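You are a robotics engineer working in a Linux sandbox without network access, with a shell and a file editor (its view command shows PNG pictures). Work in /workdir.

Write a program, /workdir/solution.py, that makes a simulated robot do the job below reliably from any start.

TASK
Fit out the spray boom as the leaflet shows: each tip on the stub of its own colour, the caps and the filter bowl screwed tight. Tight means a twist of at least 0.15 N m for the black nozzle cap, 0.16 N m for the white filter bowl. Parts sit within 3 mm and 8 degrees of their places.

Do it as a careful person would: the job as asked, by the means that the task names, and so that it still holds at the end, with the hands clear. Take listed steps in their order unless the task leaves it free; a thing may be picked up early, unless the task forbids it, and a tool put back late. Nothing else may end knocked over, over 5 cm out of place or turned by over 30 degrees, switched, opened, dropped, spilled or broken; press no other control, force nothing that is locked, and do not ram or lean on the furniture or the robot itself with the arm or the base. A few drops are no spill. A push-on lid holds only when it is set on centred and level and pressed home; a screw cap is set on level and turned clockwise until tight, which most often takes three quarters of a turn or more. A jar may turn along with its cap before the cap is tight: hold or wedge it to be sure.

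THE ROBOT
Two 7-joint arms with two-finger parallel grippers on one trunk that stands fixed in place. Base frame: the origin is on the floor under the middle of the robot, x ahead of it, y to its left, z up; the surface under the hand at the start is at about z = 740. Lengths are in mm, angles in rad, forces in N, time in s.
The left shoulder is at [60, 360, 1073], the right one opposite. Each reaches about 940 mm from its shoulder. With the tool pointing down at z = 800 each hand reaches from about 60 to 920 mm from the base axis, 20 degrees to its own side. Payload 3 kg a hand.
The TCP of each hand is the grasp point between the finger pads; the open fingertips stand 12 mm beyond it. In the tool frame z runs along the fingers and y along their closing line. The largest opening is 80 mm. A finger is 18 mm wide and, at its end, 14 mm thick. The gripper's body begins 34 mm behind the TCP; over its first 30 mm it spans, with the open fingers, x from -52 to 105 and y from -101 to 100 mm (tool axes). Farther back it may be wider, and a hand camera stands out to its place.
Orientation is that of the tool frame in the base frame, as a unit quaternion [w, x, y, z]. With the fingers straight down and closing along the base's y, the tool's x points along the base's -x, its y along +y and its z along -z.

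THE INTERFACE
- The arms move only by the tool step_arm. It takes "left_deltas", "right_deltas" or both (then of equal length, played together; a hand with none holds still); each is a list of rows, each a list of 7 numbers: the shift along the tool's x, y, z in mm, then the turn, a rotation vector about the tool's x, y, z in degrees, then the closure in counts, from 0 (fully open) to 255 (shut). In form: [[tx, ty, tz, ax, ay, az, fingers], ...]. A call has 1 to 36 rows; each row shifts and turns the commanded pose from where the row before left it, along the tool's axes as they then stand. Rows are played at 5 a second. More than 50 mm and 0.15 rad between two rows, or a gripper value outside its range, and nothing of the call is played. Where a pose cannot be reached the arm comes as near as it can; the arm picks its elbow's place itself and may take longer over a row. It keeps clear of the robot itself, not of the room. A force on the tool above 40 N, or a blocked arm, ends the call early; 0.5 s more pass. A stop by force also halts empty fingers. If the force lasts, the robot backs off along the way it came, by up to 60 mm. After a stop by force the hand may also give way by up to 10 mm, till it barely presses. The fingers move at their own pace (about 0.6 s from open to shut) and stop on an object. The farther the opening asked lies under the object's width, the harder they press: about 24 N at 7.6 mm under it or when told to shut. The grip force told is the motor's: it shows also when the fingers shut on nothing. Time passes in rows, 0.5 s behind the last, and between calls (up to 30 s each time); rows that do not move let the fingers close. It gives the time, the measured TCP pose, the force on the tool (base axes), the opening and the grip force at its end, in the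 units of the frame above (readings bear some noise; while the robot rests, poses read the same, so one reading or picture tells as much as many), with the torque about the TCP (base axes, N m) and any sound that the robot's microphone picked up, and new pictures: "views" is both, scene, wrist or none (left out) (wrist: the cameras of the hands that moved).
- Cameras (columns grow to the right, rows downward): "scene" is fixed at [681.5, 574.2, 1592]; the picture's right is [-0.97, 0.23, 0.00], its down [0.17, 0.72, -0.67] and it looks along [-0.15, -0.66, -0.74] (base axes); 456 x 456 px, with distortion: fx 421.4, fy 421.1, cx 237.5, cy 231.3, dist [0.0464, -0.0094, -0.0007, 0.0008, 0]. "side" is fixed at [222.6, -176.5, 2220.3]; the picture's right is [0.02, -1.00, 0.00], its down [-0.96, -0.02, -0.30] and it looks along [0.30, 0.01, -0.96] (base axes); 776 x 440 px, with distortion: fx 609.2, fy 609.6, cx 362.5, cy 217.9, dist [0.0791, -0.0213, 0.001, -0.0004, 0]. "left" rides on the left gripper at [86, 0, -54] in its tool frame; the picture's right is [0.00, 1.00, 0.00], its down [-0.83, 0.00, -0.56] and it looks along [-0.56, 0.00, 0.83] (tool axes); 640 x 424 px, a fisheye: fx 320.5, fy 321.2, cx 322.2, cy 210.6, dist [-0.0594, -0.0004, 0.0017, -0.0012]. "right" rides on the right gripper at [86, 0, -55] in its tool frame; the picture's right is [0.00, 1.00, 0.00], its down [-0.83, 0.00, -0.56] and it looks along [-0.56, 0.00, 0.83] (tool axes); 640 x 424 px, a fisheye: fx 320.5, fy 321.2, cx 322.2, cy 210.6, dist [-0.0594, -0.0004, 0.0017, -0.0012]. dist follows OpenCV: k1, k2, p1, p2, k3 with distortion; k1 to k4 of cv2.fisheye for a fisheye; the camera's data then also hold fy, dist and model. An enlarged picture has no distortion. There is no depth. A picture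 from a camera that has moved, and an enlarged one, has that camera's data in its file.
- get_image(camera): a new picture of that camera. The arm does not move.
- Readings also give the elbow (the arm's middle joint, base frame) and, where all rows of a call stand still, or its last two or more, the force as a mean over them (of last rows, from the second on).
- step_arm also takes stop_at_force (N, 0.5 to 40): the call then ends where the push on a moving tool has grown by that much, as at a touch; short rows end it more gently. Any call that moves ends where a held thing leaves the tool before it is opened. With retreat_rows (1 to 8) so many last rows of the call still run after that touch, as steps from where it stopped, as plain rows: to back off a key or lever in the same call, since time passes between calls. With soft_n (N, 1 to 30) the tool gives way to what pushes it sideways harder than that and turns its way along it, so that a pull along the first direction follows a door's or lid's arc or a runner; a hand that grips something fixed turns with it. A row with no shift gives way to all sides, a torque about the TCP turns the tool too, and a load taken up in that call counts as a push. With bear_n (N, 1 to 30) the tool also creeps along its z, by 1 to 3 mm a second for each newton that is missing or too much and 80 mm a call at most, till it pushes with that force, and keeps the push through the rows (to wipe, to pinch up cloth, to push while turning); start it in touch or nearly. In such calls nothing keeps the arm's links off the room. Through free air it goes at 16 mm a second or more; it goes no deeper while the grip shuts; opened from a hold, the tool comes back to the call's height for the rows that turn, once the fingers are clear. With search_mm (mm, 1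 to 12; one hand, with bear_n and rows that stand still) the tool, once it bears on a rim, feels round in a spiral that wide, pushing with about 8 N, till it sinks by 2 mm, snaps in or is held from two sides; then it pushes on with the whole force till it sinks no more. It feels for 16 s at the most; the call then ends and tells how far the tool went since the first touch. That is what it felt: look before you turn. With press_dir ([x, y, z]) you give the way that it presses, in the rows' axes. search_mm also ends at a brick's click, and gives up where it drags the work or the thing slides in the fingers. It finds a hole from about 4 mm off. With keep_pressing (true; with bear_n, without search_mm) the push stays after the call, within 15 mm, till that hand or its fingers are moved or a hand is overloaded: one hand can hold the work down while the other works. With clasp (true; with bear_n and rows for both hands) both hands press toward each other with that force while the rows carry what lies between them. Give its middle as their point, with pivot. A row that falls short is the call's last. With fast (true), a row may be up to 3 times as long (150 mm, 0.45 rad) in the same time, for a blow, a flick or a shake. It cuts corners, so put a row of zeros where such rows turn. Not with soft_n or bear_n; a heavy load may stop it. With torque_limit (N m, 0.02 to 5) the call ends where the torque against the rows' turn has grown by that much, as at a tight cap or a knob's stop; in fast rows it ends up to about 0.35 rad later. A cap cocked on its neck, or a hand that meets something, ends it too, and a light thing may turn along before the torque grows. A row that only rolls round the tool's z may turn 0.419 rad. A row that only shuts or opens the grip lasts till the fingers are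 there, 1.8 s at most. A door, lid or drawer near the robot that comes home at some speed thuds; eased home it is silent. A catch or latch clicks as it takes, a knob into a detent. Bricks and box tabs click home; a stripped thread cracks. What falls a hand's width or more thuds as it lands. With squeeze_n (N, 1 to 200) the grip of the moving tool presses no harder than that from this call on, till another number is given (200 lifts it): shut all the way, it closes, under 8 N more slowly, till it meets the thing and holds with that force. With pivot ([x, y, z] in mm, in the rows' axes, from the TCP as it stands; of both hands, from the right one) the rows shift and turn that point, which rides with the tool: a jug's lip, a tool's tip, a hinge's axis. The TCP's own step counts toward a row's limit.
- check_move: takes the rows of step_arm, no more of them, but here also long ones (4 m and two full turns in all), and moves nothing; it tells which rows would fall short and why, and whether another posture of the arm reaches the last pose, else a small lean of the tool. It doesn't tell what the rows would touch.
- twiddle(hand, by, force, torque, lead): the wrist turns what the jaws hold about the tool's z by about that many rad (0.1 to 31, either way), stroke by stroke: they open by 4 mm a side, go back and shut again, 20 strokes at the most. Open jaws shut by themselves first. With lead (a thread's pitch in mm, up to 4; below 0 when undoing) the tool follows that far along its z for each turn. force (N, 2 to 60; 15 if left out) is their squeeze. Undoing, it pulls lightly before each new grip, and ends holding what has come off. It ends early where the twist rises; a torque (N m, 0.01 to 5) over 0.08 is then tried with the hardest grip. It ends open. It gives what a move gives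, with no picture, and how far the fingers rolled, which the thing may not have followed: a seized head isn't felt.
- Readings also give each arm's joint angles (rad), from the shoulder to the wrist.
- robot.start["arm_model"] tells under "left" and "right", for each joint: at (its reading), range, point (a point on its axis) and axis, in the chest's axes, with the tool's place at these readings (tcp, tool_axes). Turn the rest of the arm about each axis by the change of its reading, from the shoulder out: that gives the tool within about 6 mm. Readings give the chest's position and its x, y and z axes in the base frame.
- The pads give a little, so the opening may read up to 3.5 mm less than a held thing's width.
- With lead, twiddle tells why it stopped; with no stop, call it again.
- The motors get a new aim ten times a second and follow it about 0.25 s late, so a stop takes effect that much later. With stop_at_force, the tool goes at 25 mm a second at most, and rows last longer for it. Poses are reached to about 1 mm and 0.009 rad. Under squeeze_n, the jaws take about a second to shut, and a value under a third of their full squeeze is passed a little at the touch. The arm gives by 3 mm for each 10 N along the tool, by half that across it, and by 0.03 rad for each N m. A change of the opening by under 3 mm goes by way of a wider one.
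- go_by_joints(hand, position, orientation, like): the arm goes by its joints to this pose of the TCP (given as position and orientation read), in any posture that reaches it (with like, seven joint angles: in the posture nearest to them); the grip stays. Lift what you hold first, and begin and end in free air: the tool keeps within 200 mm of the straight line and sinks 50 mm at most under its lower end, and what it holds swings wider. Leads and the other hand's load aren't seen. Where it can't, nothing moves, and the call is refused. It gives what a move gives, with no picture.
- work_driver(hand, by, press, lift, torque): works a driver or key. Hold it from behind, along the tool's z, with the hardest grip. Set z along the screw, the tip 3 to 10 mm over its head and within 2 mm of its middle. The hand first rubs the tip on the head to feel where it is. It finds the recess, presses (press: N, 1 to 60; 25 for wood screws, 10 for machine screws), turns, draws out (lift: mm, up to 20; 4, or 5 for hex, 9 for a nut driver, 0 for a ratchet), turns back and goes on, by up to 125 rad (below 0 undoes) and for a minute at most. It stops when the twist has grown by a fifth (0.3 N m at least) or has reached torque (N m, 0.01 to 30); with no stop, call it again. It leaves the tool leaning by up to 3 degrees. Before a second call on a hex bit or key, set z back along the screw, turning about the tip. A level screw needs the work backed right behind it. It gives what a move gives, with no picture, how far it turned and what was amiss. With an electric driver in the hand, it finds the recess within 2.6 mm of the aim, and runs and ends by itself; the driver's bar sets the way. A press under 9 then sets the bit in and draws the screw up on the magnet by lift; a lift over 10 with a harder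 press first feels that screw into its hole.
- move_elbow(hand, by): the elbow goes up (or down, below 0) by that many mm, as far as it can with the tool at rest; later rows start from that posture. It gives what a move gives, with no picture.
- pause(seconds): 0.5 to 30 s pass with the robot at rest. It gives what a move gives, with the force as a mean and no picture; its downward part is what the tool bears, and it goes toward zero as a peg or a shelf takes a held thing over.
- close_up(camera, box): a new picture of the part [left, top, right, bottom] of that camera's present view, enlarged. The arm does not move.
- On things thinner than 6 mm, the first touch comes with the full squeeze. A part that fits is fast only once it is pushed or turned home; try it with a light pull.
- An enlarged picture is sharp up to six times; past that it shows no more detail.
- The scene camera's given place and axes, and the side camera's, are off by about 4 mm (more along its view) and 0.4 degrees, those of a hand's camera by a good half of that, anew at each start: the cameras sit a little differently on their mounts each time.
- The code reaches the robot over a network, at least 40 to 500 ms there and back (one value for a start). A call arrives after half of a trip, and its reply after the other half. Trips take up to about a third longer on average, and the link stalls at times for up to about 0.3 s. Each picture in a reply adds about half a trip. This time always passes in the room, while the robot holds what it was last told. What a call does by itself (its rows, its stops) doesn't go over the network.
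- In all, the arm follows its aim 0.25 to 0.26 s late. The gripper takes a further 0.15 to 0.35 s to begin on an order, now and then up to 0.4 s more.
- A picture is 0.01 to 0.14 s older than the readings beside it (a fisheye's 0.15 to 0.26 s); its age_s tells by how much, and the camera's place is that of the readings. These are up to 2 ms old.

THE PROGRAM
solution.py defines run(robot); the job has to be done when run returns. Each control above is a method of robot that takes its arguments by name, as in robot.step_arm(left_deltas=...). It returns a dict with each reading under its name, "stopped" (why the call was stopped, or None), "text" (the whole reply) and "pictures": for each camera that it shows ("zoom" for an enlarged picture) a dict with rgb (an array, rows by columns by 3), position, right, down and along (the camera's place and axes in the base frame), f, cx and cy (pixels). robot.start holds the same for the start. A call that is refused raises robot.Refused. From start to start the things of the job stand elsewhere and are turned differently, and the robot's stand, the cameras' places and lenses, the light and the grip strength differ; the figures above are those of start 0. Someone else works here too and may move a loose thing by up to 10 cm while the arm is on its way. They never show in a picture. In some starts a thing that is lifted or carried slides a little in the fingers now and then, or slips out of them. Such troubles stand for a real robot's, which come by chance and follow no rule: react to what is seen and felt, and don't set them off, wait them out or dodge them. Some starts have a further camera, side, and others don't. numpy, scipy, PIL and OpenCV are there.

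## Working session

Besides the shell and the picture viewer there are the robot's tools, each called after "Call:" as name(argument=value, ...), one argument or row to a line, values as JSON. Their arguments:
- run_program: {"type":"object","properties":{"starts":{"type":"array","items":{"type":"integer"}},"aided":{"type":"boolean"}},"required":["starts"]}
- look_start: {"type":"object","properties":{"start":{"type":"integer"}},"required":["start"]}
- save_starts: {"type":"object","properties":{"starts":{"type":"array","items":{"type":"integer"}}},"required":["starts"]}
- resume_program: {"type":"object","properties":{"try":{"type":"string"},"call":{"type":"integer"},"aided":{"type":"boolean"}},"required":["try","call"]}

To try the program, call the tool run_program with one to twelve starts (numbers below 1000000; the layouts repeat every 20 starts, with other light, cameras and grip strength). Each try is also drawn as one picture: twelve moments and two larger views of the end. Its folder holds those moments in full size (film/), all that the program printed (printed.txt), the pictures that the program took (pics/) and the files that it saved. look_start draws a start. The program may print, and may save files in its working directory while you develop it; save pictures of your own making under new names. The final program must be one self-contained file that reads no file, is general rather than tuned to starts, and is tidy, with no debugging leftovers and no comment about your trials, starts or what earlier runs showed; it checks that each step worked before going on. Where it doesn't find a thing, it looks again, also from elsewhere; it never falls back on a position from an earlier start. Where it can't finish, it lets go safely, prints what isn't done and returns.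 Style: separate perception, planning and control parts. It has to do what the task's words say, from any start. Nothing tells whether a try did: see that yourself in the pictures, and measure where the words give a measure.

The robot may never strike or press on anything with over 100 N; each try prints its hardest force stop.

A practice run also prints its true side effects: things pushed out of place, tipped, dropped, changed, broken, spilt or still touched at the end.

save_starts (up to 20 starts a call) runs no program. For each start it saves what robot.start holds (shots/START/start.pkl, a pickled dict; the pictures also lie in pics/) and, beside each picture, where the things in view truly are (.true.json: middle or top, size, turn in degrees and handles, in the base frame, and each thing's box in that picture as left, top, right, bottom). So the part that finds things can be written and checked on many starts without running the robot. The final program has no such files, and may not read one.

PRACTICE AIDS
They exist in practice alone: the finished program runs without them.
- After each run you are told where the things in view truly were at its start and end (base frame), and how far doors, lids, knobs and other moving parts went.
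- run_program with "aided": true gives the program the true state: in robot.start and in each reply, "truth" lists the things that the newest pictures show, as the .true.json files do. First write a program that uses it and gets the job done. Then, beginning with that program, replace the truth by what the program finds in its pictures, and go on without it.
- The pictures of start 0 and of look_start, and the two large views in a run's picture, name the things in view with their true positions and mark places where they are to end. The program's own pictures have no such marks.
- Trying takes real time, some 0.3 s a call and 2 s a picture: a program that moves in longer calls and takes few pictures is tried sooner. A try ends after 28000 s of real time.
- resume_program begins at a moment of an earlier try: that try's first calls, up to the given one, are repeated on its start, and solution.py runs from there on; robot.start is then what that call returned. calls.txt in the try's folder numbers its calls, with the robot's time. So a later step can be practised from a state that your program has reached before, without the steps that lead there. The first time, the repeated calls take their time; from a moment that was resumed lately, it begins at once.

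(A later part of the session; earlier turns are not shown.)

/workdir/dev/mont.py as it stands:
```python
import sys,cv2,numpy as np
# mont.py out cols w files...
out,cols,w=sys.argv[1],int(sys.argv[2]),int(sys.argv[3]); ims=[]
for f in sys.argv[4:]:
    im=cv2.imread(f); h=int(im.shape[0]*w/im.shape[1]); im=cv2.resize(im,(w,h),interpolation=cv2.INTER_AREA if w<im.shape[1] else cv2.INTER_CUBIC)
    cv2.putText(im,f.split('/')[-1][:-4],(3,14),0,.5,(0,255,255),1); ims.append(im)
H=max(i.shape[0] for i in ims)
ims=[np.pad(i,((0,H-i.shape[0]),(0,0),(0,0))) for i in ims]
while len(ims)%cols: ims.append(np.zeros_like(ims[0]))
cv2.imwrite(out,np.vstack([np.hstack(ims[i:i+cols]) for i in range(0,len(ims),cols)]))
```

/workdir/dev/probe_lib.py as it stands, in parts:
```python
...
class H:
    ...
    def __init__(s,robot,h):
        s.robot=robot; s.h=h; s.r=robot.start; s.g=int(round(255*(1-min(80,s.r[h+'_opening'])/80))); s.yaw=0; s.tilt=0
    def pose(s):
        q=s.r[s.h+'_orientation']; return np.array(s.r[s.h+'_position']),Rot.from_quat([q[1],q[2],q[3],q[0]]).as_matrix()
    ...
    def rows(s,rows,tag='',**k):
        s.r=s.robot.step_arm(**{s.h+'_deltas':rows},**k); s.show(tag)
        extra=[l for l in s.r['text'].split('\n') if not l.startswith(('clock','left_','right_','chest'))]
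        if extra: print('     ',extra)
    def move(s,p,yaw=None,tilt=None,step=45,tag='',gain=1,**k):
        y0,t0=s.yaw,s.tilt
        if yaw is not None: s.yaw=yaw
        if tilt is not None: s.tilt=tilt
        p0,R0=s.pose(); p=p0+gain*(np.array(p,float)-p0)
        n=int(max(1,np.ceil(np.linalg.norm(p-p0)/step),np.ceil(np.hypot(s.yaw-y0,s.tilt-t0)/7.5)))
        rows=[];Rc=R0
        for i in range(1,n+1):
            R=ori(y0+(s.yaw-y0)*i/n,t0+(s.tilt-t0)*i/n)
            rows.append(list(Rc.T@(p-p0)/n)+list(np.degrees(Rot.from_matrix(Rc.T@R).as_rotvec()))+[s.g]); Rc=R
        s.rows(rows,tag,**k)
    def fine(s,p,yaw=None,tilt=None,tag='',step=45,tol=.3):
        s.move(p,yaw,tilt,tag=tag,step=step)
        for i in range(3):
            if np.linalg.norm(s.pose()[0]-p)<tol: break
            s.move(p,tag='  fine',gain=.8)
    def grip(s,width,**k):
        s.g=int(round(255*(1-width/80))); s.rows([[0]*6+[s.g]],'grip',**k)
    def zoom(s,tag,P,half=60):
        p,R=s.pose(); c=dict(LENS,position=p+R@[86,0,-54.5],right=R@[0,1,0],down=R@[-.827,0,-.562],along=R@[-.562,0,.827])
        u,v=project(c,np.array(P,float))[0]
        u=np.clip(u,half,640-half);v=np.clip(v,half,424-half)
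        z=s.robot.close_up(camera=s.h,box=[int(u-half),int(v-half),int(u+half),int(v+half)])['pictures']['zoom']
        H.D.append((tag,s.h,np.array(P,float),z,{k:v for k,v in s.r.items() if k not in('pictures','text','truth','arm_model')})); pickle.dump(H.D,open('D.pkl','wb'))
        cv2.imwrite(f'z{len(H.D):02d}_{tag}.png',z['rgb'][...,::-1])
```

```bash
cd /workdir; grep -v '^      \[' runs/012_start0/printed.txt | cut -c1-150 | sed -n 1,95p; python3 dev/mont.py dev/m.png 7 280 runs/012_start0/z*.png
```

```text
   1.4            r [400.4, -421.0, 1019.6] [0.002, 0.0, 1.0, 0.0] F [1.2, -0.4, 0.6] [0.02, 0.03, 0.01] op 80.0 0.0 
   2.9 grip       l [534.2, 117.6, 1034.6] [0.0, 0.0, 1.0, 0.0] F [0.22, -0.25, 0.18] [0.01, -0.01, 0.01] op 28.1 0.0 
   4.3            l [553.0, 102.6, 900.3] [-0.001, 0.0, 1.0, 0.0] F [-0.4, -0.4, 0.6] [-0.03, -0.02, 0.01] op 28.1 0.1 
   5.3            l [554.0, 104.9, 814.1] [0.0, 0.0, 1.0, 0.0] F [-0.5, -0.3, 0.7] [-0.03, -0.04, 0.0] op 28.1 0.0 
   6.1   fine     l [554.0, 105.1, 812.3] [0.0, 0.0, 1.0, 0.0] F [-0.1, -0.4, 0.0] [0.0, 0.01, 0.01] op 28.1 0.1 
   7.0   fine     l [553.1, 105.1, 813.7] [0.0, 0.0, 1.0, 0.0] F [-0.2, -0.3, 0.8] [0.02, 0.02, -0.02] op 28.1 0.1 
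   7.8   fine     l [553.0, 104.3, 813.5] [0.0, 0.0, 1.0, 0.0] F [-0.2, -0.3, 0.3] [-0.03, 0.0, 0.02] op 28.1 0.0 
   9.2            l [553.6, 104.3, 773.4] [0.0, 0.0, 1.0, 0.0] F [0.0, -0.9, 0.0] [-0.03, 0.02, 0.0] op 28.1 0.0 
  10.7 grip       l [553.5, 104.4, 773.4] [0.0, 0.0, 1.0, 0.0] F [0.28, -0.03, -0.13] [0.01, -0.01, 0.05] op 12.9 13.6 
  12.1            l [553.5, 104.3, 898.7] [0.0, -0.001, 1.0, 0.0] F [0.0, 0.6, -0.5] [-0.02, 0.0, -0.01] op 12.8 14.2 
  13.6            l [649.3, -31.3, 901.7] [0.001, 0.0, 1.0, 0.0] F [-0.6, -0.3, 0.0] [-0.05, -0.02, -0.03] op 12.8 13.7 
  14.8            l [649.6, -31.2, 851.6] [0.001, 0.0, 1.0, 0.0] F [0.1, -1.0, 0.3] [-0.01, 0.01, -0.01] op 12.8 13.7 
  15.7   fine     l [649.5, -30.8, 852.1] [0.0, 0.0, 1.0, 0.0] F [-0.1, -0.1, 0.4] [-0.03, -0.02, -0.01] op 12.8 14.1 
  16.5   fine     l [649.5, -30.8, 851.9] [0.0, 0.0, 1.0, 0.0] F [0.6, 0.0, 0.0] [0.0, -0.02, 0.0] op 12.8 13.6 
  17.4   fine     l [650.2, -31.8, 853.0] [0.0, 0.0, 1.0, 0.0] F [-0.3, 0.8, -0.6] [0.01, -0.01, 0.01] op 12.8 13.9 
  20.0 insert     l [650.2, -32.0, 832.1] [0.0, 0.0, 1.0, 0.0] F [-0.1, 0.3, -0.5] [0.01, 0.03, 0.01] op 12.8 14.0 stopped in row 9 (left hand): the f
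  21.1            l [650.0, -32.0, 833.0] [0.0, 0.0, 1.0, 0.0] F [0.6, 0.7, 0.0] [0.0, 0.0, 0.02] op 12.8 13.9 
  22.6 grip       l [650.1, -32.0, 832.9] [0.0, 0.0, 1.0, 0.0] F [0.0, -0.23, 0.11] [0.01, 0.02, 0.0] op 23.9 0.0 
  23.7            l [649.7, -31.3, 869.4] [0.0, 0.0, 1.0, 0.0] F [0.9, -0.1, 0.5] [0.01, -0.05, -0.02] op 23.9 0.0 
  24.8            l [610.1, -30.9, 849.9] [0.002, -0.001, 1.0, 0.0] F [0.4, -0.1, 0.2] [-0.02, 0.04, -0.02] op 23.9 0.1 
  26.0            l [649.4, -32.6, 899.8] [-0.005, 0.0, 1.0, 0.002] F [-0.8, -0.9, 0.1] [0.02, -0.01, 0.0] op 23.9 0.0 
  27.4 grip       l [649.3, -32.5, 899.7] [-0.004, 0.0, 1.0, 0.002] F [-0.09, -0.12, -0.07] [0.04, 0.03, 0.05] op 27.8 0.1 
  29.2            l [684.7, 218.3, 898.0] [0.002, 0.003, 1.0, -0.005] F [-0.3, -0.9, 1.3] [0.08, -0.01, 0.03] op 27.8 0.0 
  30.4            l [682.7, 218.9, 818.9] [-0.002, 0.002, 1.0, 0.002] F [-0.1, 0.0, -0.4] [-0.02, -0.04, -0.01] op 27.8 0.1 
  31.2   fine     l [682.5, 217.9, 819.9] [-0.002, -0.003, 1.0, 0.002] F [-0.1, 0.2, 0.3] [0.02, -0.05, -0.01] op 27.8 0.0 
  32.0   fine     l [682.7, 219.1, 820.0] [0.003, -0.003, 1.0, 0.0] F [0.2, -0.7, -0.5] [-0.01, -0.01, 0.01] op 27.8 0.1 
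  32.8   fine     l [683.5, 217.7, 820.2] [0.003, 0.002, 1.0, 0.001] F [0.8, 0.4, 0.0] [0.02, -0.02, -0.01] op 27.8 0.1 
  34.3            l [682.1, 217.6, 779.8] [-0.002, 0.001, 1.0, -0.003] F [0.1, 0.2, 0.5] [0.02, -0.02, 0.04] op 27.8 0.0 
  35.1   fine     l [683.2, 217.9, 779.3] [-0.002, 0.002, 1.0, 0.001] F [0.8, 0.9, 0.2] [0.02, -0.03, 0.03] op 27.8 0.1 
  36.0   fine     l [682.1, 218.3, 778.8] [0.001, -0.003, 1.0, 0.001] F [0.2, -0.1, -0.8] [0.0, 0.0, -0.02] op 27.8 0.0 
  36.8   fine     l [683.0, 218.4, 779.7] [0.001, -0.002, 1.0, 0.001] F [0.2, -0.4, -0.6] [0.0, -0.04, -0.03] op 27.8 0.0 
  38.6 grip       l [682.9, 218.5, 779.4] [0.001, 0.003, 1.0, 0.001] F [0.05, 0.05, -0.21] [-0.04, -0.03, -0.02] op 12.6 14.0 
  40.1            l [683.4, 218.0, 899.7] [-0.001, -0.002, 1.0, -0.004] F [-0.3, -0.7, -1.0] [0.01, 0.01, 0.01] op 12.6 13.6 
  42.0            l [649.1, -31.0, 899.8] [0.002, 0.001, 1.0, 0.003] F [-0.6, 0.2, 0.2] [-0.05, 0.02, -0.02] op 12.6 14.2 
  43.3            l [649.8, -32.4, 841.2] [-0.001, -0.004, 1.0, -0.003] F [-0.3, 0.1, 0.6] [-0.02, 0.01, 0.01] op 12.6 14.0 
  44.2   fine     l [650.0, -31.2, 840.7] [-0.001, 0.001, 1.0, 0.003] F [0.3, -0.3, -0.8] [0.02, 0.02, 0.02] op 12.6 13.8 
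  45.2   fine     l [649.6, -31.0, 841.8] [-0.002, 0.001, 1.0, -0.002] F [0.8, 0.2, -0.7] [0.01, -0.04, 0.0] op 12.6 14.0 
  46.0   fine     l [649.4, -31.3, 840.5] [0.004, 0.001, 1.0, 0.002] F [-0.2, -0.4, 0.2] [-0.03, -0.01, -0.02] op 12.6 14.1 
  48.1 insert     l [650.0, -31.5, 829.0] [-0.001, 0.001, 1.0, -0.002] F [-1.3, 1.6, 3.4] [0.02, -0.01, 0.01] op 12.6 14.2 
  49.2            l [650.2, -32.0, 829.1] [0.001, -0.003, 1.0, 0.002] F [-0.5, 0.8, 2.6] [0.02, 0.01, 0.0] op 12.6 14.2 
  51.1 grip       l [650.0, -32.1, 829.0] [0.0, -0.003, 1.0, 0.003] F [-0.04, 0.21, 0.19] [0.03, 0.02, 0.01] op 24.1 0.0 
  52.4            l [650.2, -30.2, 866.9] [-0.002, 0.002, 1.0, -0.002] F [0.1, 0.8, -1.1] [0.01, 0.06, 0.05] op 24.1 0.1 
  53.6            l [609.6, -30.5, 850.8] [0.0, 0.002, 1.0, -0.003] F [0.6, 0.1, -0.8] [0.02, -0.03, 0.02] op 24.1 0.0 
  54.9            l [650.1, -32.8, 900.3] [0.0, -0.003, 1.0, 0.003] F [-0.2, -0.2, -0.7] [0.04, 0.06, -0.01] op 24.1 0.1 
  56.1 grip       l [649.8, -32.7, 899.6] [0.0, -0.004, 1.0, 0.003] F [0.13, -0.25, -0.16] [0.03, 0.01, -0.02] op 32.9 0.0 
  57.2            l [586.9, -35.4, 899.5] [0.004, 0.002, 1.0, 0.001] F [0.5, 0.2, -0.7] [0.02, 0.04, 0.01] op 32.9 0.0 
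  58.4            l [587.3, -35.9, 797.1] [-0.004, 0.001, 1.0, -0.002] F [0.3, -0.8, 0.3] [0.01, 0.0, -0.02] op 32.9 0.1 
  59.2   fine     l [588.0, -36.1, 795.1] [0.002, -0.003, 1.0, 0.002] F [-0.2, -0.5, -0.3] [-0.02, 0.03, 0.01] op 32.9 0.1 
  60.0   fine     l [588.0, -36.0, 796.3] [0.002, 0.002, 1.0, 0.002] F [-0.2, 0.7, -0.3] [-0.02, 0.02, 0.0] op 32.9 0.1 
  60.8   fine     l [587.9, -35.1, 795.1] [-0.004, 0.002, 1.0, -0.002] F [0.2, 0.4, 0.3] [0.02, 0.0, 0.01] op 32.9 0.0 
  62.4            l [587.1, -35.4, 770.7] [0.002, -0.003, 1.0, -0.003] F [-0.6, 0.5, -0.1] [-0.01, -0.01, 0.01] op 32.9 0.0 stopped in row 3 (left han
  63.2   fine     l [588.3, -36.0, 768.4] [0.018, -0.006, 1.0, -0.004] F [-8.4, 7.0, 18.4] [-0.21, -1.32, 0.37] op 32.9 0.0 
  64.2   fine     l [588.9, -36.9, 767.2] [0.027, -0.005, 1.0, -0.008] F [-2.9, -0.4, 1.9] [0.02, -0.21, -0.06] op 32.9 0.0 stopped in row 1 (left han
  65.0   fine     l [587.5, -37.0, 768.5] [0.014, -0.007, 1.0, -0.005] F [-12.9, 5.5, 20.9] [-0.2, -1.66, 0.41] op 32.9 0.0 
  66.8 grip       l [589.1, -37.6, 769.4] [0.016, -0.005, 1.0, -0.005] F [-12.85, 6.78, 20.7] [0.01, -0.13, -0.01] op 0.2 2.0 stopped in row 1 (left h
  69.0            l [587.7, -36.0, 899.8] [-0.003, 0.0, 1.0, 0.001] F [0.0, 0.8, 0.5] [0.0, 0.0, 0.02] op 0.2 1.8 
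  70.2            l [649.7, -31.7, 899.7] [0.001, 0.001, 1.0, 0.0] F [-0.5, 0.7, -0.1] [-0.02, 0.0, -0.01] op 0.2 1.7 
  71.6            l [650.0, -31.1, 843.0] [0.002, 0.001, 1.0, -0.001] F [0.0, -0.4, -0.4] [0.01, 0.0, 0.03] op 0.2 1.8 
  73.2   fine     l [649.8, -30.9, 841.9] [-0.003, 0.001, 1.0, 0.0] F [0.8, -0.8, -0.9] [0.0, -0.03, -0.04] op 0.2 1.2 
  74.0   fine     l [649.7, -32.0, 842.8] [0.002, -0.003, 1.0, -0.001] F [0.4, -0.5, 0.4] [0.0, 0.03, 0.02] op 0.2 1.9 
  74.9   fine     l [650.0, -30.9, 843.1] [-0.003, 0.001, 1.0, 0.0] F [-0.7, 0.6, 0.1] [0.01, -0.01, 0.0] op 0.2 1.7 
  76.8 insert     l [649.9, -31.1, 833.9] [0.002, 0.001, 1.0, -0.001] F [-0.1, 0.1, 0.9] [0.02, -0.02, -0.03] op 0.2 1.5 stopped in row 5 (left hand):
  77.9            l [648.8, -31.2, 834.2] [-0.002, 0.001, 1.0, 0.004] F [-0.2, -0.2, 0.0] [0.02, -0.01, 0.0] op 0.2 1.4 
  79.2 grip       l [649.0, -30.7, 834.1] [-0.001, 0.001, 1.0, 0.004] F [-0.05, 0.03, -0.01] [0.01, -0.01, -0.04] op 29.2 0.1 
  80.2            l [650.1, -32.2, 870.0] [0.003, -0.004, 1.0, -0.003] F [-1.2, 0.3, 0.4] [0.01, 0.02, 0.0] op 29.2 0.1 
  81.5            l [609.9, -31.2, 850.6] [-0.001, 0.0, 1.0, -0.001] F [0.0, 0.1, 0.2] [0.0, 0.03, 0.01] op 29.2 0.1 
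  82.8            l [649.5, -31.3, 899.3] [-0.002, 0.001, 1.0, 0.003] F [-0.7, 0.0, -0.7] [0.0, -0.03, 0.0] op 29.2 0.2 
  83.9 grip       l [649.9, -31.7, 899.3] [-0.002, 0.001, 1.0, 0.003] F [-0.13, 0.12, -0.23] [-0.01, 0.02, 0.02] op 35.7 0.1 
  85.1            l [587.2, 37.3, 899.9] [0.003, 0.001, 1.0, -0.002] F [-0.5, 0.6, -0.4] [0.01, -0.01, -0.01] op 35.7 0.0 
  86.1            l [587.4, 37.0, 827.4] [-0.004, 0.0, 1.0, -0.001] F [-0.4, -0.3, -0.2] [0.01, 0.01, -0.01] op 35.7 0.0 
  86.9   fine     l [587.8, 35.7, 825.7] [0.002, 0.001, 1.0, 0.003] F [-0.3, -0.7, 0.0] [-0.01, -0.01, 0.03] op 35.7 0.2 
  87.8   fine     l [588.1, 36.5, 826.0] [0.001, 0.001, 1.0, -0.002] F [-0.8, 0.2, 0.6] [0.01, 0.01, -0.01] op 35.7 0.1 
  88.6   fine     l [586.9, 36.0, 825.9] [-0.002, -0.003, 1.0, 0.003] F [0.1, -0.2, 0.3] [0.0, -0.04, 0.01] op 35.7 0.0 
  90.1            l [587.9, 35.8, 787.1] [-0.002, 0.002, 1.0, -0.003] F [0.0, -0.7, 0.3] [0.03, -0.04, 0.0] op 35.7 0.0 
  91.0   fine     l [587.8, 36.8, 785.9] [0.004, -0.003, 1.0, 0.001] F [0.1, 0.5, -0.7] [0.01, -0.05, 0.0] op 35.7 0.1 
  91.8   fine     l [588.2, 35.9, 786.4] [-0.002, 0.003, 1.0, 0.002] F [-0.4, 1.0, 0.3] [0.03, 0.01, 0.0] op 35.7 0.1 
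  92.6   fine     l [586.7, 36.1, 786.4] [0.002, 0.0, 1.0, -0.002] F [0.0, -0.7, -0.5] [0.05, 0.01, 0.04] op 35.7 0.1 
  94.2 grip       l [587.0, 36.7, 786.4] [0.002, 0.0, 1.0, -0.002] F [-0.18, 0.05, 0.02] [0.01, -0.02, -0.01] op 21.1 14.8 
  95.7            l [587.8, 36.1, 900.5] [-0.003, 0.0, 1.0, -0.001] F [0.3, -0.7, -0.5] [0.01, 0.04, 0.01] op 20.6 14.8 
  97.1            l [650.9, -109.4, 900.7] [0.003, -0.001, 1.0, 0.002] F [0.2, 0.3, 0.3] [-0.05, -0.01, 0.01] op 20.6 14.3 
  98.5            l [650.5, -109.5, 852.0] [-0.002, -0.001, 1.0, -0.002] F [-0.2, 0.8, 0.9] [0.02, 0.01, 0.0] op 20.6 14.2 
  99.3   fine     l [649.1, -109.4, 850.5] [-0.001, -0.001, 1.0, 0.003] F [0.3, 0.0, -1.2] [0.0, -0.01, 0.0] op 20.6 14.5 
 100.1   fine     l [650.0, -109.4, 851.4] [0.003, 0.004, 1.0, -0.002] F [-0.7, 0.1, 0.4] [-0.01, -0.02, 0.03] op 20.6 14.7 
 102.3 insert     l [649.3, -110.0, 838.7] [-0.002, -0.001, 1.0, -0.002] F [0.5, -0.2, -0.2] [0.03, 0.0, 0.03] op 20.6 14.7 stopped in row 6 (left han
 103.4            l [649.2, -110.2, 838.7] [-0.001, -0.001, 1.0, 0.003] F [0.7, -0.1, -0.5] [-0.01, 0.01, 0.01] op 20.6 14.9 
 104.6 grip       l [649.2, -110.1, 839.0] [-0.001, -0.001, 1.0, 0.003] F [-0.09, -0.09, 0.31] [-0.03, -0.05, 0.04] op 31.9 0.1 
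 105.9            l [649.1, -108.4, 889.8] [0.002, 0.0, 1.0, -0.001] F [-0.6, 0.4, -0.5] [-0.02, -0.01, -0.02] op 31.9 0.0 
 107.4            l [600.2, -110.2, 870.4] [0.0, -0.001, 1.0, -0.001] F [0.1, 0.8, -0.7] [0.02, 0.0, -0.01] op 31.9 0.0 
 109.1            l [650.1, -109.9, 950.1] [-0.002, -0.001, 1.0, 0.0] F [0.2, -0.4, -0.2] [0.01, -0.02, 0.0] op 31.9 0.0 
 111.0            l [601.0, 100.5, 948.8] [0.003, 0.0, 1.0, -0.002] F [-0.5, -1.1, 0.3] [0.08, -0.01, 0.0] op 31.9 0.0 
 113.7            l [401.8, 418.5, 1024.1] [-0.001, 0.001, 1.0, 0.003] F [0.1, 0.1, -0.2] [0.03, 0.01, -0.03] op 31.9 0.0 
```

View /workdir/dev/m.png

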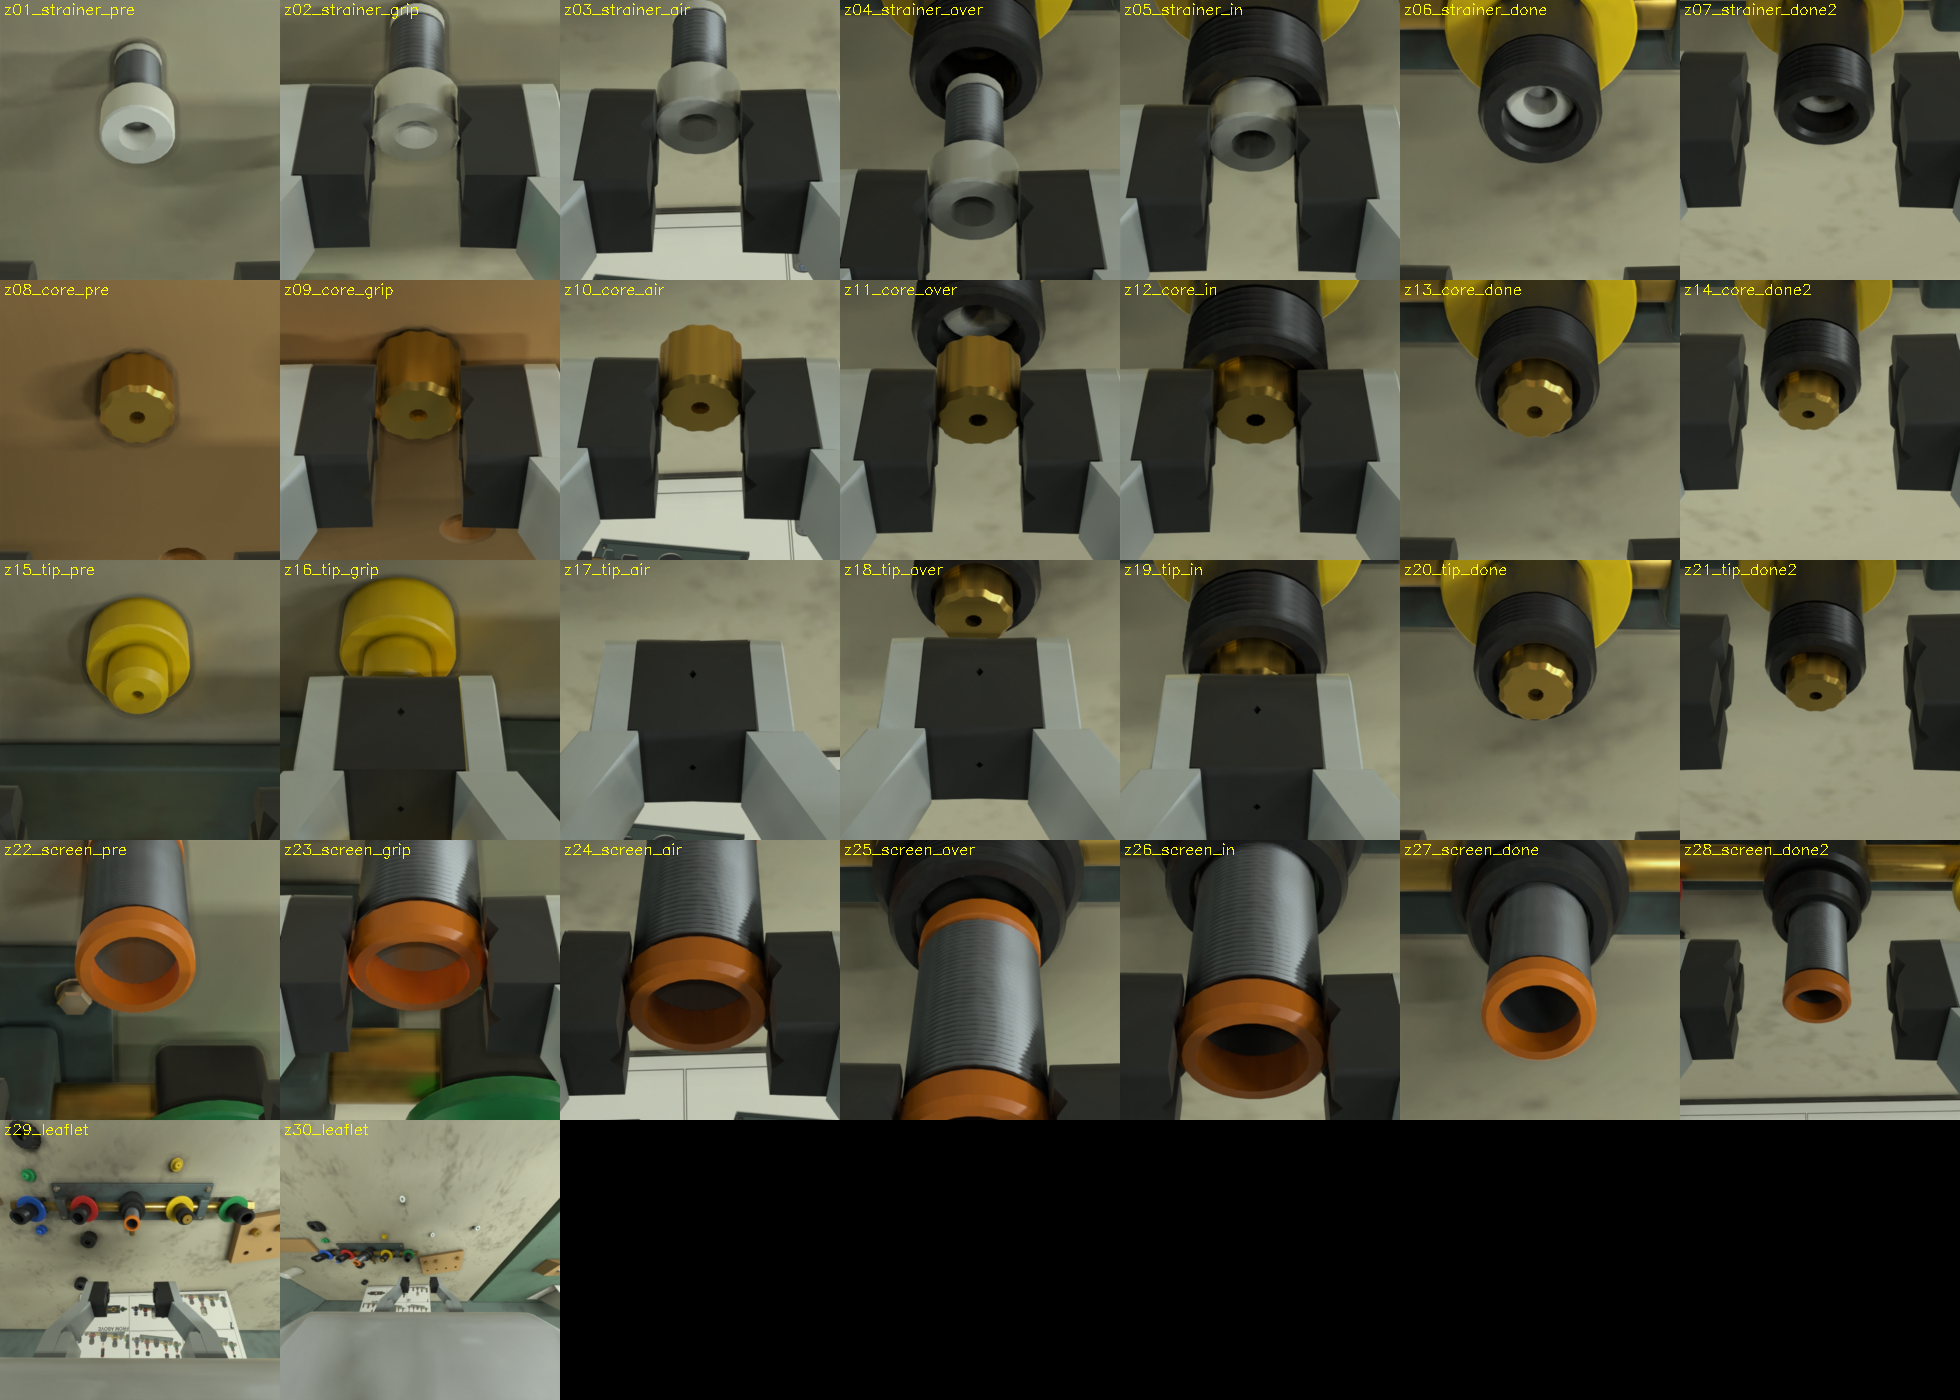

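```bash
cd /workdir; cp dev/probe_lib.py solution.py; cat >> solution.py <<'EOF'
def run(robot):
    L=H(robot,'left'); L.show=lambda *a:None
    out=[]
    def do(tag,rows):
        r=robot.step_arm(left_deltas=[list(map(float,x))+[0] for x in rows]); q=r['left_orientation']
        out.append((tag,np.sum(rows,0),np.array(r['left_position']),np.array(q),np.array(r['left_joint angles'])))
    do('go',[[-20,-20,30,0,0,0]]*5)
    for ax,st in ((0,.2),(1,.2),(2,.2),(3,.1),(4,.1),(5,.1)):
        for sg in (1,-1):
            for i in range(10):
                d=np.zeros(6); d[ax]=st*sg; do(f'ax{ax}',[d])
    for i in range(6):
        do('up',[[0,0,-20,0,0,0]]*2); do('down',[[0,0,20,0,0,0]]*2)
    for i in range(6):
        do('out',[[20,30,0,0,0,0]]*4); do('back',[[-20,-30,0,0,0,0]]*4)
    for i in range(3):
        do('out',[[20,30,0,0,0,0]]*4+[[0]*6]*4); do('back',[[-20,-30,0,0,0,0]]*4+[[0]*6]*4)
    for i in range(3): do('still',[[0]*6])
    pickle.dump(out,open('o.pkl','wb'))
EOF
```

```text
(no output)
```

Call:
run_program(
  starts=[0],
)

```text
start 0: the program ran to its end; ended at 152 s after 154 calls; force stops 0; side effects: none; picture: runs/013_start0/film.png
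truly, at the start (base frame, mm): white nozzle strainer middle [556.0, 291.0, 753.0], turned -171.0 degrees; brass swirl core middle [674.0, 263.0, 766.0], turned -79.0 degrees; green nozzle tip middle [604.0, -283.0, 748.0], turned 124.0 degrees; white nozzle strainer middle [554.0, 104.0, 753.0], turned 9.0 degrees; brass swirl core middle [683.0, 218.0, 766.0], turned -79.0 degrees; yellow nozzle tip middle [588.0, -36.0, 748.0], turned 121.0 degrees; white nozzle strainer middle [484.0, 53.0, 753.0], turned -52.0 degrees; brass swirl core middle [692.0, 173.0, 766.0], turned -79.0 degrees; red nozzle tip middle [617.0, -617.0, 748.0], turned -71.0 degrees; white nozzle strainer middle [577.0, 144.0, 753.0], turned -161.0 degrees; brass swirl core middle [700.0, 128.0, 766.0], turned -79.0 degrees; blue nozzle tip middle [707.0, -299.0, 748.0], turned -74.0 degrees; orange filter screen middle [588.0, 36.0, 762.0], turned -105.0 degrees; black nozzle cap middle [727.0, -201.0, 751.0], turned 145.0 degrees; black nozzle cap middle [476.0, -402.0, 751.0], turned -101.0 degrees; black nozzle cap middle [866.0, -247.0, 751.0], turned -99.0 degrees
truly, at the end (base frame, mm): white nozzle strainer middle [556.0, 291.0, 753.0], turned -171.0 degrees; brass swirl core middle [674.0, 263.0, 766.0], turned -79.0 degrees; green nozzle tip middle [604.0, -283.0, 748.0], turned 124.0 degrees; white nozzle strainer middle [554.0, 104.0, 753.0], turned 9.0 degrees; brass swirl core middle [683.0, 218.0, 766.0], turned -79.0 degrees; yellow nozzle tip middle [588.0, -36.0, 748.0], turned 121.0 degrees; white nozzle strainer middle [484.0, 53.0, 753.0], turned -52.0 degrees; brass swirl core middle [692.0, 173.0, 766.0], turned -79.0 degrees; red nozzle tip middle [617.0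, -617.0, 748.0], turned -71.0 degrees; white nozzle strainer middle [577.0, 144.0, 753.0], turned -161.0 degrees; brass swirl core middle [700.0, 128.0, 766.0], turned -79.0 degrees; blue nozzle tip middle [707.0, -299.0, 748.0], turned -74.0 degrees; orange filter screen middle [588.0, 36.0, 762.0], turned -105.0 degrees; black nozzle cap middle [727.0, -201.0, 751.0], turned 145.0 degrees; black nozzle cap middle [476.0, -402.0, 751.0], turned -101.0 degrees; black nozzle cap middle [866.0, -247.0, 751.0], turned -99.0 degrees
```

```bash
cd /workdir; python3 -c "
import pickle,numpy as np
np.set_printoptions(precision=2,suppress=True,linewidth=200)
o=pickle.load(open('runs/013_start0/o.pkl','rb'))
p0=o[0][2]; c=np.zeros(6); rows={}
for t,d,p,q,j in o[1:]:
    c+=d; m=np.r_[(p-p0)*[-1,1,-1],np.degrees(2*np.array([-q[3],-q[0],q[1]]))]
    rows.setdefault(t if t[0]=='a' else 'z',[]).append(np.r_[c,m])
for t,v in rows.items():
    v=np.array(v)
    if t[0]=='a':
        a=int(t[2]); print(t,'cmd',v[:,a]); 
        for k in ((0,1,2) if a<3 else (a,0,1,2)): print('   m',k,v[:,6+k])
    else: print(np.c_[v[:,:3],v[:,6:]-v[:,:6]])
"
```

```text
ax0 cmd [0.2 0.4 0.6 0.8 1.  1.2 1.4 1.6 1.8 2.  1.8 1.6 1.4 1.2 1.  0.8 0.6 0.4 0.2 0. ]
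   m 0 [-0.2 -0.2 -0.2 -0.2 -0.2 -0.2  0.3  0.3  0.3  0.3  0.3  0.3  0.3  0.3  0.3  0.3  0.3 -0.9 -0.8 -0.8]
   m 1 [1.2 1.1 1.1 1.1 1.1 1.1 1.3 1.4 1.4 1.4 1.4 2.4 2.3 2.3 2.3 2.3 2.3 2.  2.  2. ]
   m 2 [0.1 0.1 0.2 0.2 0.2 0.2 0.3 0.4 0.4 0.4 0.4 0.4 0.3 0.4 0.4 0.4 0.4 0.3 0.3 0.2]
ax1 cmd [0.2 0.4 0.6 0.8 1.  1.2 1.4 1.6 1.8 2.  1.8 1.6 1.4 1.2 1.  0.8 0.6 0.4 0.2 0. ]
   m 0 [-0.8 -0.8 -0.8 -1.1 -1.1 -1.1 -1.  -1.1 -1.  -1.2 -1.2 -1.2 -1.  -1.1 -1.1 -1.1 -0.7 -0.8 -0.8 -0.8]
   m 1 [2.  2.  2.  3.2 3.2 3.2 3.2 3.2 3.2 3.9 3.7 3.8 3.  3.1 3.1 3.1 1.7 1.8 1.8 1.8]
   m 2 [ 0.2  0.3  0.2  0.3  0.2  0.2  0.2  0.2  0.2  0.4  0.4  0.4  0.3  0.3  0.3  0.3 -0.   0.1  0.1  0.1]
ax2 cmd [0.2 0.4 0.6 0.8 1.  1.2 1.4 1.6 1.8 2.  1.8 1.6 1.4 1.2 1.  0.8 0.6 0.4 0.2 0. ]
   m 0 [-0.8 -0.8 -0.8 -0.8 -0.8 -0.8 -0.8 -0.7 -0.7 -0.7 -0.7 -0.7 -0.7 -0.8 -0.8 -0.8 -0.8 -0.6 -0.7 -0.7]
   m 1 [1.8 1.8 2.2 2.2 2.2 2.2 2.2 2.  2.  2.  2.  2.  2.  2.  2.  2.  2.  1.4 1.9 1.8]
   m 2 [0.1 0.1 1.  0.9 1.  1.  1.  2.2 2.1 2.1 2.1 2.1 2.1 1.  1.1 1.1 1.1 0.5 0.9 0.9]
ax3 cmd [0.1 0.2 0.3 0.4 0.5 0.6 0.7 0.8 0.9 1.  0.9 0.8 0.7 0.6 0.5 0.4 0.3 0.2 0.1 0. ]
   m 3 [-0.   -0.   -0.    0.46  0.46  0.46  0.46  0.46  1.03  1.03  1.03  1.03  1.03  0.46  0.46  0.46  0.46  0.46 -0.   -0.  ]
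   m 0 [-1.  -1.  -1.  -1.1 -1.1 -1.1 -1.1 -1.1 -1.1 -1.1 -1.1 -1.1 -1.1 -1.1 -1.  -1.  -1.  -1.  -1.  -1. ]
   m 1 [1.8 1.8 1.8 2.  1.9 1.9 1.9 1.9 1.9 2.  2.  2.1 2.  1.6 1.7 1.7 1.8 1.8 1.6 1.7]
   m 2 [-0.5 -0.4 -0.4 -0.4 -0.4 -0.4 -0.4 -0.4 -0.4 -0.5 -0.4 -0.4 -0.5  0.6  0.5  0.5 -0.4 -0.3 -0.3 -0.3]
ax4 cmd [0.1 0.2 0.3 0.4 0.5 0.6 0.7 0.8 0.9 1.  0.9 0.8 0.7 0.6 0.5 0.4 0.3 0.2 0.1 0. ]
   m 4 [-0.   -0.    0.34  0.46  0.34  0.34  0.34  0.34  1.03  0.92  0.92  0.92  0.92  0.46  0.46  0.46  0.46  0.46 -0.11 -0.  ]
   m 0 [-1.  -1.  -1.2 -1.1 -1.2 -1.1 -1.1 -1.2 -1.1 -1.1 -1.1 -1.1 -1.1 -1.  -1.  -1.  -1.  -1.  -0.9 -0.9]
   m 1 [1.6 1.6 1.6 1.6 1.6 1.6 1.6 1.6 1.9 1.9 1.9 1.9 1.9 1.9 1.9 1.9 1.9 1.9 1.9 1.9]
   m 2 [-0.3 -0.3 -0.   0.1 -0.   0.1  0.1  0.1  0.2 -0.   0.1  0.1  0.1 -0.1  0.1  0.1  0.1  0.1 -0.1  0.1]
ax5 cmd [0.1 0.2 0.3 0.4 0.5 0.6 0.7 0.8 0.9 1.  0.9 0.8 0.7 0.6 0.5 0.4 0.3 0.2 0.1 0. ]
   m 5 [ 0.    0.    0.34  0.34  0.34  0.34  0.34  1.03  0.92  0.92  0.92  0.92  0.92  0.34  0.34  0.34  0.34  0.34 -0.11 -0.11]
   m 0 [-0.9 -0.9 -0.9 -0.9 -0.9 -0.9 -0.9 -0.9 -1.  -1.  -1.  -1.  -1.  -1.  -1.1 -1.  -1.  -1.  -1.  -1.1]
   m 1 [1.9 1.9 1.9 1.9 1.9 1.9 1.9 1.8 1.6 1.6 1.6 1.6 1.6 1.5 1.6 1.6 1.6 1.6 1.5 1.6]
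   m 2 [-0.  -0.  -0.  -0.  -0.  -0.  -0.   0.9  0.4  0.4  0.4  0.4  0.4  0.4  0.3  0.4  0.4  0.4  0.4  0.3]
[[  0.     0.   -40.    -0.6    1.8    0.    -0.    -0.11  -0.11]
 [  0.     0.     0.    -0.9    1.5   -0.    -0.    -0.    -0.  ]
 [  0.     0.   -40.    -0.5    1.7   -0.2   -0.    -0.11  -0.11]
 [  0.     0.     0.    -1.2    1.5    0.3   -0.    -0.    -0.  ]
 [  0.     0.   -40.    -0.8    1.7    0.8   -0.    -0.    -0.11]
 [  0.     0.     0.    -0.5    1.8   -0.8   -0.    -0.11  -0.  ]
 [  0.     0.   -40.    -0.     1.2    0.7   -0.    -0.    -0.11]
 [  0.     0.     0.    -0.3    1.7   -0.3   -0.    -0.11  -0.  ]
 [  0.     0.   -40.    -0.8    2.1   -0.2   -0.    -0.    -0.11]
 [  0.     0.     0.    -1.1    1.7   -0.2   -0.    -0.    -0.  ]
 [  0.     0.   -40.    -0.3    1.9    0.4   -0.    -0.    -0.11]
 [  0.     0.     0.    -1.     1.6    0.7   -0.    -0.    -0.  ]
 [ 80.   120.     0.    -0.6    1.4    0.8    0.23  -0.23  -0.  ]
 [  0.     0.     0.    -0.7    0.7    0.5   -0.23   0.11  -0.  ]
 [ 80.   120.     0.     0.1    2.2    0.1    0.23  -0.23  -0.  ]
 [  0.     0.     0.     0.2    1.6    1.    -0.23   0.11  -0.  ]
 [ 80.   120.     0.    -0.2    1.6   -0.1    0.23  -0.23  -0.11]
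 [  0.     0.     0.    -0.4    1.5   -0.5   -0.23   0.11  -0.  ]
 [ 80.   120.     0.    -0.2    2.3   -0.6   -0.    -0.    -0.  ]
 [  0.     0.     0.    -1.8    2.8   -0.5   -0.    -0.    -0.  ]
 [ 80.   120.     0.    -1.5    1.4   -0.4   -0.    -0.    -0.  ]
 [  0.     0.     0.    -0.7    2.4    0.5   -0.    -0.    -0.11]
 [ 80.   120.     0.    -1.3   -0.1    0.2   -0.    -0.    -0.  ]
 [  0.     0.     0.    -1.5    1.    -0.4   -0.    -0.11  -0.  ]
 [ 80.   120.     0.    -0.3    1.4    0.5   -0.    -0.    -0.  ]
 [  0.     0.     0.    -0.9    1.2    0.5   -0.    -0.    -0.11]
 [ 80.   120.     0.    -1.4    1.5   -0.    -0.    -0.    -0.11]
 [  0.     0.     0.    -1.5    1.     0.2   -0.    -0.    -0.11]
 [ 80.   120.     0.    -1.7    1.4    0.1   -0.    -0.    -0.  ]
 [  0.     0.     0.    -0.6   -0.1    0.2   -0.    -0.    -0.11]
 [  0.     0.     0.    -0.6   -0.1    0.1   -0.    -0.    -0.11]
 [  0.     0.     0.    -0.6   -0.1    0.1   -0.    -0.    -0.11]
 [  0.     0.     0.    -0.6   -0.1    0.1   -0.    -0.    -0.11]]
```

```bash
cd /workdir; python3 - <<'EOF'
s=open('dev/probe_lib.py').read()
s=s.replace("s.yaw=0; s.tilt=0","s.yaw=0; s.tilt=0; s.p,s.R=s.pose()")
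s=s.replace("p0,R0=s.pose(); p=p0+gain*(np.array(p,float)-p0)","p0,R0=s.p,s.R; p=np.array(p,float)")
s=s.replace("        s.rows(rows,tag,**k)\n","""        s.rows(rows,tag,**k)
        m,Rm=s.pose()
        if s.r['stopped']: s.p=p0+(p-p0)*((m-p0)@(p-p0))/((p-p0)@(p-p0)); s.R=Rc
        else: s.p=p+.25*(m-p); s.R=Rc@Rot.from_rotvec(.25*Rot.from_matrix(Rc.T@Rm).as_rotvec()).as_matrix()
""")
s=s.replace("if np.linalg.norm(s.pose()[0]-p)<tol: break\n            s.move(p,tag='  fine',gain=.8)","if np.linalg.norm((s.pose()[0]-p)[:2])<tol: break\n            s.move(p,tag='  fine')").replace("tol=.3","tol=.45")
s=s.replace("('clock','left_','right_','chest')","('clock','left_','right_','chest','left joints','right joints','stops so far','stopped in')")
open('dev/probe_lib.py','w').write(s)
EOF
cp dev/probe_lib.py solution.py; cat >> solution.py <<'EOF'
def put(a,tag,xy,top,hold,dia,T,zfoot_start,down,height,tilt=0,dx=0,sq=15):
    z=top-hold+12.4; xy=np.array(xy)+[dx,0]; T=np.array(T)+[dx,0]
    a.grip(dia+14); a.move([*xy,900],tilt=tilt); a.move([*xy,z+40]); a.zoom(tag+'_pre',[*xy,top-5],80)
    a.fine([*xy,z],step=15); e=a.pose()[0][0]-xy[0]; T=T+[e,0]; a.grip(0,squeeze_n=sq)
    a.move([*xy,900]); a.move([*T,900]); 
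    zt=zfoot_start+height-hold+12.4
    a.fine([*T,zt]); a.zoom(tag+'_over',[*T,zfoot_start+5],90)
    a.move([*T,zt-down],step=3,stop_at_force=4,tag='insert'); a.zoom(tag+'_in',[*T,816],90)
    return zt
def run(robot):
    L,R=H(robot,'left'),H(robot,'right')
    R.move([400,-420,1020])
    Y=[649.8,-31.4]
    for tag,xy,top,hold,dia,height,down,tilt,dx in (('strainer',[553.4,104.4],766,8.5,14,26,20.5,0,0),('core',[682.8,218.2],772,7.5,14,12,11,0,0),('tip',[587.6,-35.7],757.3,12.5,19,17.3,14,-25,0)):
        put(L,tag,xy,top,hold,dia,Y,819+(8 if tag=='tip' else 3*(tag=='core')),down,height,tilt,dx)
        L.grip(dia+10); L.move([*Y,870],step=20,tilt=0); L.zoom(tag+'_done',[*Y,816]); L.move([*Y,900])
    N=[649.8,-109.5]
    put(L,'screen',[587.6,36.3],784,14,22,N,805,16,44)
    L.grip(32); L.move([*N,890],step=20); L.zoom('screen_done',[*N,816])
    L.move([400,420,1020])
    R.r=L.r
    put(R,'cap',[475.7,-401.8],762,14,32,Y,836,30,22)
    R.rows([[0]*6+[R.g]]*3,'still')
EOF
```

```text
(no output)
```

Call:
run_program(
  starts=[0],
)

```text
start 0: the program ran to its end; ended at 104 s after 97 calls; force stops 0; side effects: nozzle cap is still touched; picture: runs/014_start0/film.png
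truly, at the start (base frame, mm): white nozzle strainer middle [556.0, 291.0, 753.0], turned -171.0 degrees; brass swirl core middle [674.0, 263.0, 766.0], turned -79.0 degrees; green nozzle tip middle [604.0, -283.0, 748.0], turned 124.0 degrees; white nozzle strainer middle [554.0, 104.0, 753.0], turned 9.0 degrees; brass swirl core middle [683.0, 218.0, 766.0], turned -79.0 degrees; yellow nozzle tip middle [588.0, -36.0, 748.0], turned 121.0 degrees; white nozzle strainer middle [484.0, 53.0, 753.0], turned -52.0 degrees; brass swirl core middle [692.0, 173.0, 766.0], turned -79.0 degrees; red nozzle tip middle [617.0, -617.0, 748.0], turned -71.0 degrees; white nozzle strainer middle [577.0, 144.0, 753.0], turned -161.0 degrees; brass swirl core middle [700.0, 128.0, 766.0], turned -79.0 degrees; blue nozzle tip middle [707.0, -299.0, 748.0], turned -74.0 degrees; orange filter screen middle [588.0, 36.0, 762.0], turned -105.0 degrees; black nozzle cap middle [727.0, -201.0, 751.0], turned 145.0 degrees; black nozzle cap middle [476.0, -402.0, 751.0], turned -101.0 degrees; black nozzle cap middle [866.0, -247.0, 751.0], turned -99.0 degrees
truly, at the end (base frame, mm): white nozzle strainer middle [556.0, 291.0, 753.0], turned -171.0 degrees; brass swirl core middle [674.0, 263.0, 766.0], turned -79.0 degrees; green nozzle tip middle [604.0, -283.0, 748.0], turned 124.0 degrees; white nozzle strainer middle [650.0, -32.0, 797.0], turned 11.0 degrees; brass swirl core middle [650.0, -31.0, 816.0], turned -78.0 degrees; yellow nozzle tip middle [651.0, -32.0, 825.0], turned 121.0 degrees; white nozzle strainer middle [484.0, 53.0, 753.0], turned -52.0 degrees; brass swirl core middle [692.0, 173.0, 766.0], turned -79.0 degrees; red nozzle tip middle [617.0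, -617.0, 748.0], turned -71.0 degrees; white nozzle strainer middle [577.0, 144.0, 753.0], turned -161.0 degrees; brass swirl core middle [700.0, 128.0, 766.0], turned -79.0 degrees; blue nozzle tip middle [707.0, -299.0, 748.0], turned -74.0 degrees; orange filter screen middle [650.0, -109.0, 814.0], turned -106.0 degrees; black nozzle cap middle [727.0, -201.0, 751.0], turned 145.0 degrees; black nozzle cap middle [650.0, -32.0, 821.0], turned -104.0 degrees; black nozzle cap middle [866.0, -247.0, 751.0], turned -99.0 degrees
on the row's line, as far along as the tool got
  77.4 grip       l [650.2, -109.5, 834.3] [0.0, 0.002, 1.0, -0.002] F [-0.21, -0.04, 0.34] [0.0, 0.02, -0.02] op 32.1 0.0 
  78.8            l [650.1, -108.6, 888.8] [-0.001, 0.003, 1.0, -0.002] F [0.7, 0.2, 0.0] [0.0, -0.01, 0.0] op 32.1 0.0 
  82.6            l [400.5, 419.8, 1022.7] [-0.001, -0.001, 1.0, 0.0] F [-0.8, 0.1, 0.4] [-0.03, 0.01, 0.0] op 32.1 0.0 
  84.0 grip       r [400.1, -420.9, 1019.3] [0.0, -0.001, 1.0, 0.0] F [-0.04, 0.0, -0.05] [-0.01, -0.02, 0.03] op 45.8 0.1 
  85.5            r [474.1, -401.4, 899.5] [-0.002, -0.001, 1.0, 0.0] F [0.1, 1.2, 0.1] [-0.01, 0.0, -0.02] op 45.8 0.1 
  86.7            r [475.6, -401.4, 800.2] [0.0, -0.001, 1.0, 0.0] F [0.5, -0.6, 1.1] [-0.01, 0.01, -0.01] op 45.8 0.0 
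  88.2            r [475.3, -402.5, 759.7] [0.0, 0.0, 1.0, 0.0] F [0.0, 0.3, -0.3] [0.01, -0.01, 0.0] op 45.8 0.0 
  89.0   fine     r [476.0, -402.3, 759.7] [0.0, -0.001, 1.0, 0.0] F [-0.6, -0.5, 0.2] [0.0, 0.03, -0.02] op 45.8 0.1 
  89.8   fine     r [476.0, -402.4, 759.8] [0.0, -0.001, 1.0, 0.0] F [-0.5, 0.0, -0.5] [-0.01, 0.04, 0.0] op 45.8 0.1 
  90.6   fine     r [476.0, -402.4, 759.8] [0.0, -0.001, 1.0, 0.0] F [-0.8, 0.7, -0.2] [0.0, -0.01, 0.01] op 45.8 0.1 
  92.2 grip       r [476.0, -402.2, 760.7] [0.0, -0.001, 1.0, 0.0] F [0.0, -0.21, -0.13] [-0.01, 0.02, -0.02] op 31.1 15.2 
  93.7            r [475.1, -402.3, 898.8] [-0.001, -0.001, 1.0, 0.0] F [-0.8, -0.1, 0.3] [0.03, -0.03, 0.02] op 31.1 14.8 
  96.3            r [650.7, -31.3, 900.7] [0.0, -0.001, 1.0, -0.001] F [0.3, 0.8, -0.1] [-0.01, -0.04, 0.0] op 31.1 15.1 
  97.1            r [651.6, -31.3, 857.3] [0.001, 0.0, 1.0, 0.0] F [-0.8, 0.1, 0.1] [0.0, -0.04, 0.0] op 31.1 15.6 
  98.0   fine     r [650.8, -31.2, 857.0] [0.0, -0.001, 1.0, 0.0] F [-0.3, 0.1, 0.5] [-0.02, 0.01, -0.03] op 31.1 14.9 
  98.8   fine     r [651.0, -31.2, 855.7] [0.0, -0.001, 1.0, 0.0] F [0.0, -0.2, 0.4] [-0.01, 0.02, -0.01] op 31.1 14.9 
  99.6   fine     r [651.1, -31.2, 855.8] [0.0, -0.001, 1.0, 0.0] F [0.6, 0.0, 0.2] [0.0, -0.01, 0.0] op 31.1 15.1 
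 102.5 insert     r [650.9, -31.7, 831.1] [0.0, -0.001, 1.0, -0.001] F [-0.6, -0.7, 0.5] [-0.03, 0.01, 0.02] op 31.4 14.9 stopped in row 10 (right hand): the force on the tool changed by as much as was asked; the commanded pose now lies on the row's line, as far along as the tool got
 104.1 still      r [650.9, -31.8, 831.2] [0.0, 0.003, 1.0, 0.0] F [-1.25, -2.18, 0.62] [-0.15, 0.06, 0.05] op 31.4 14.6
```

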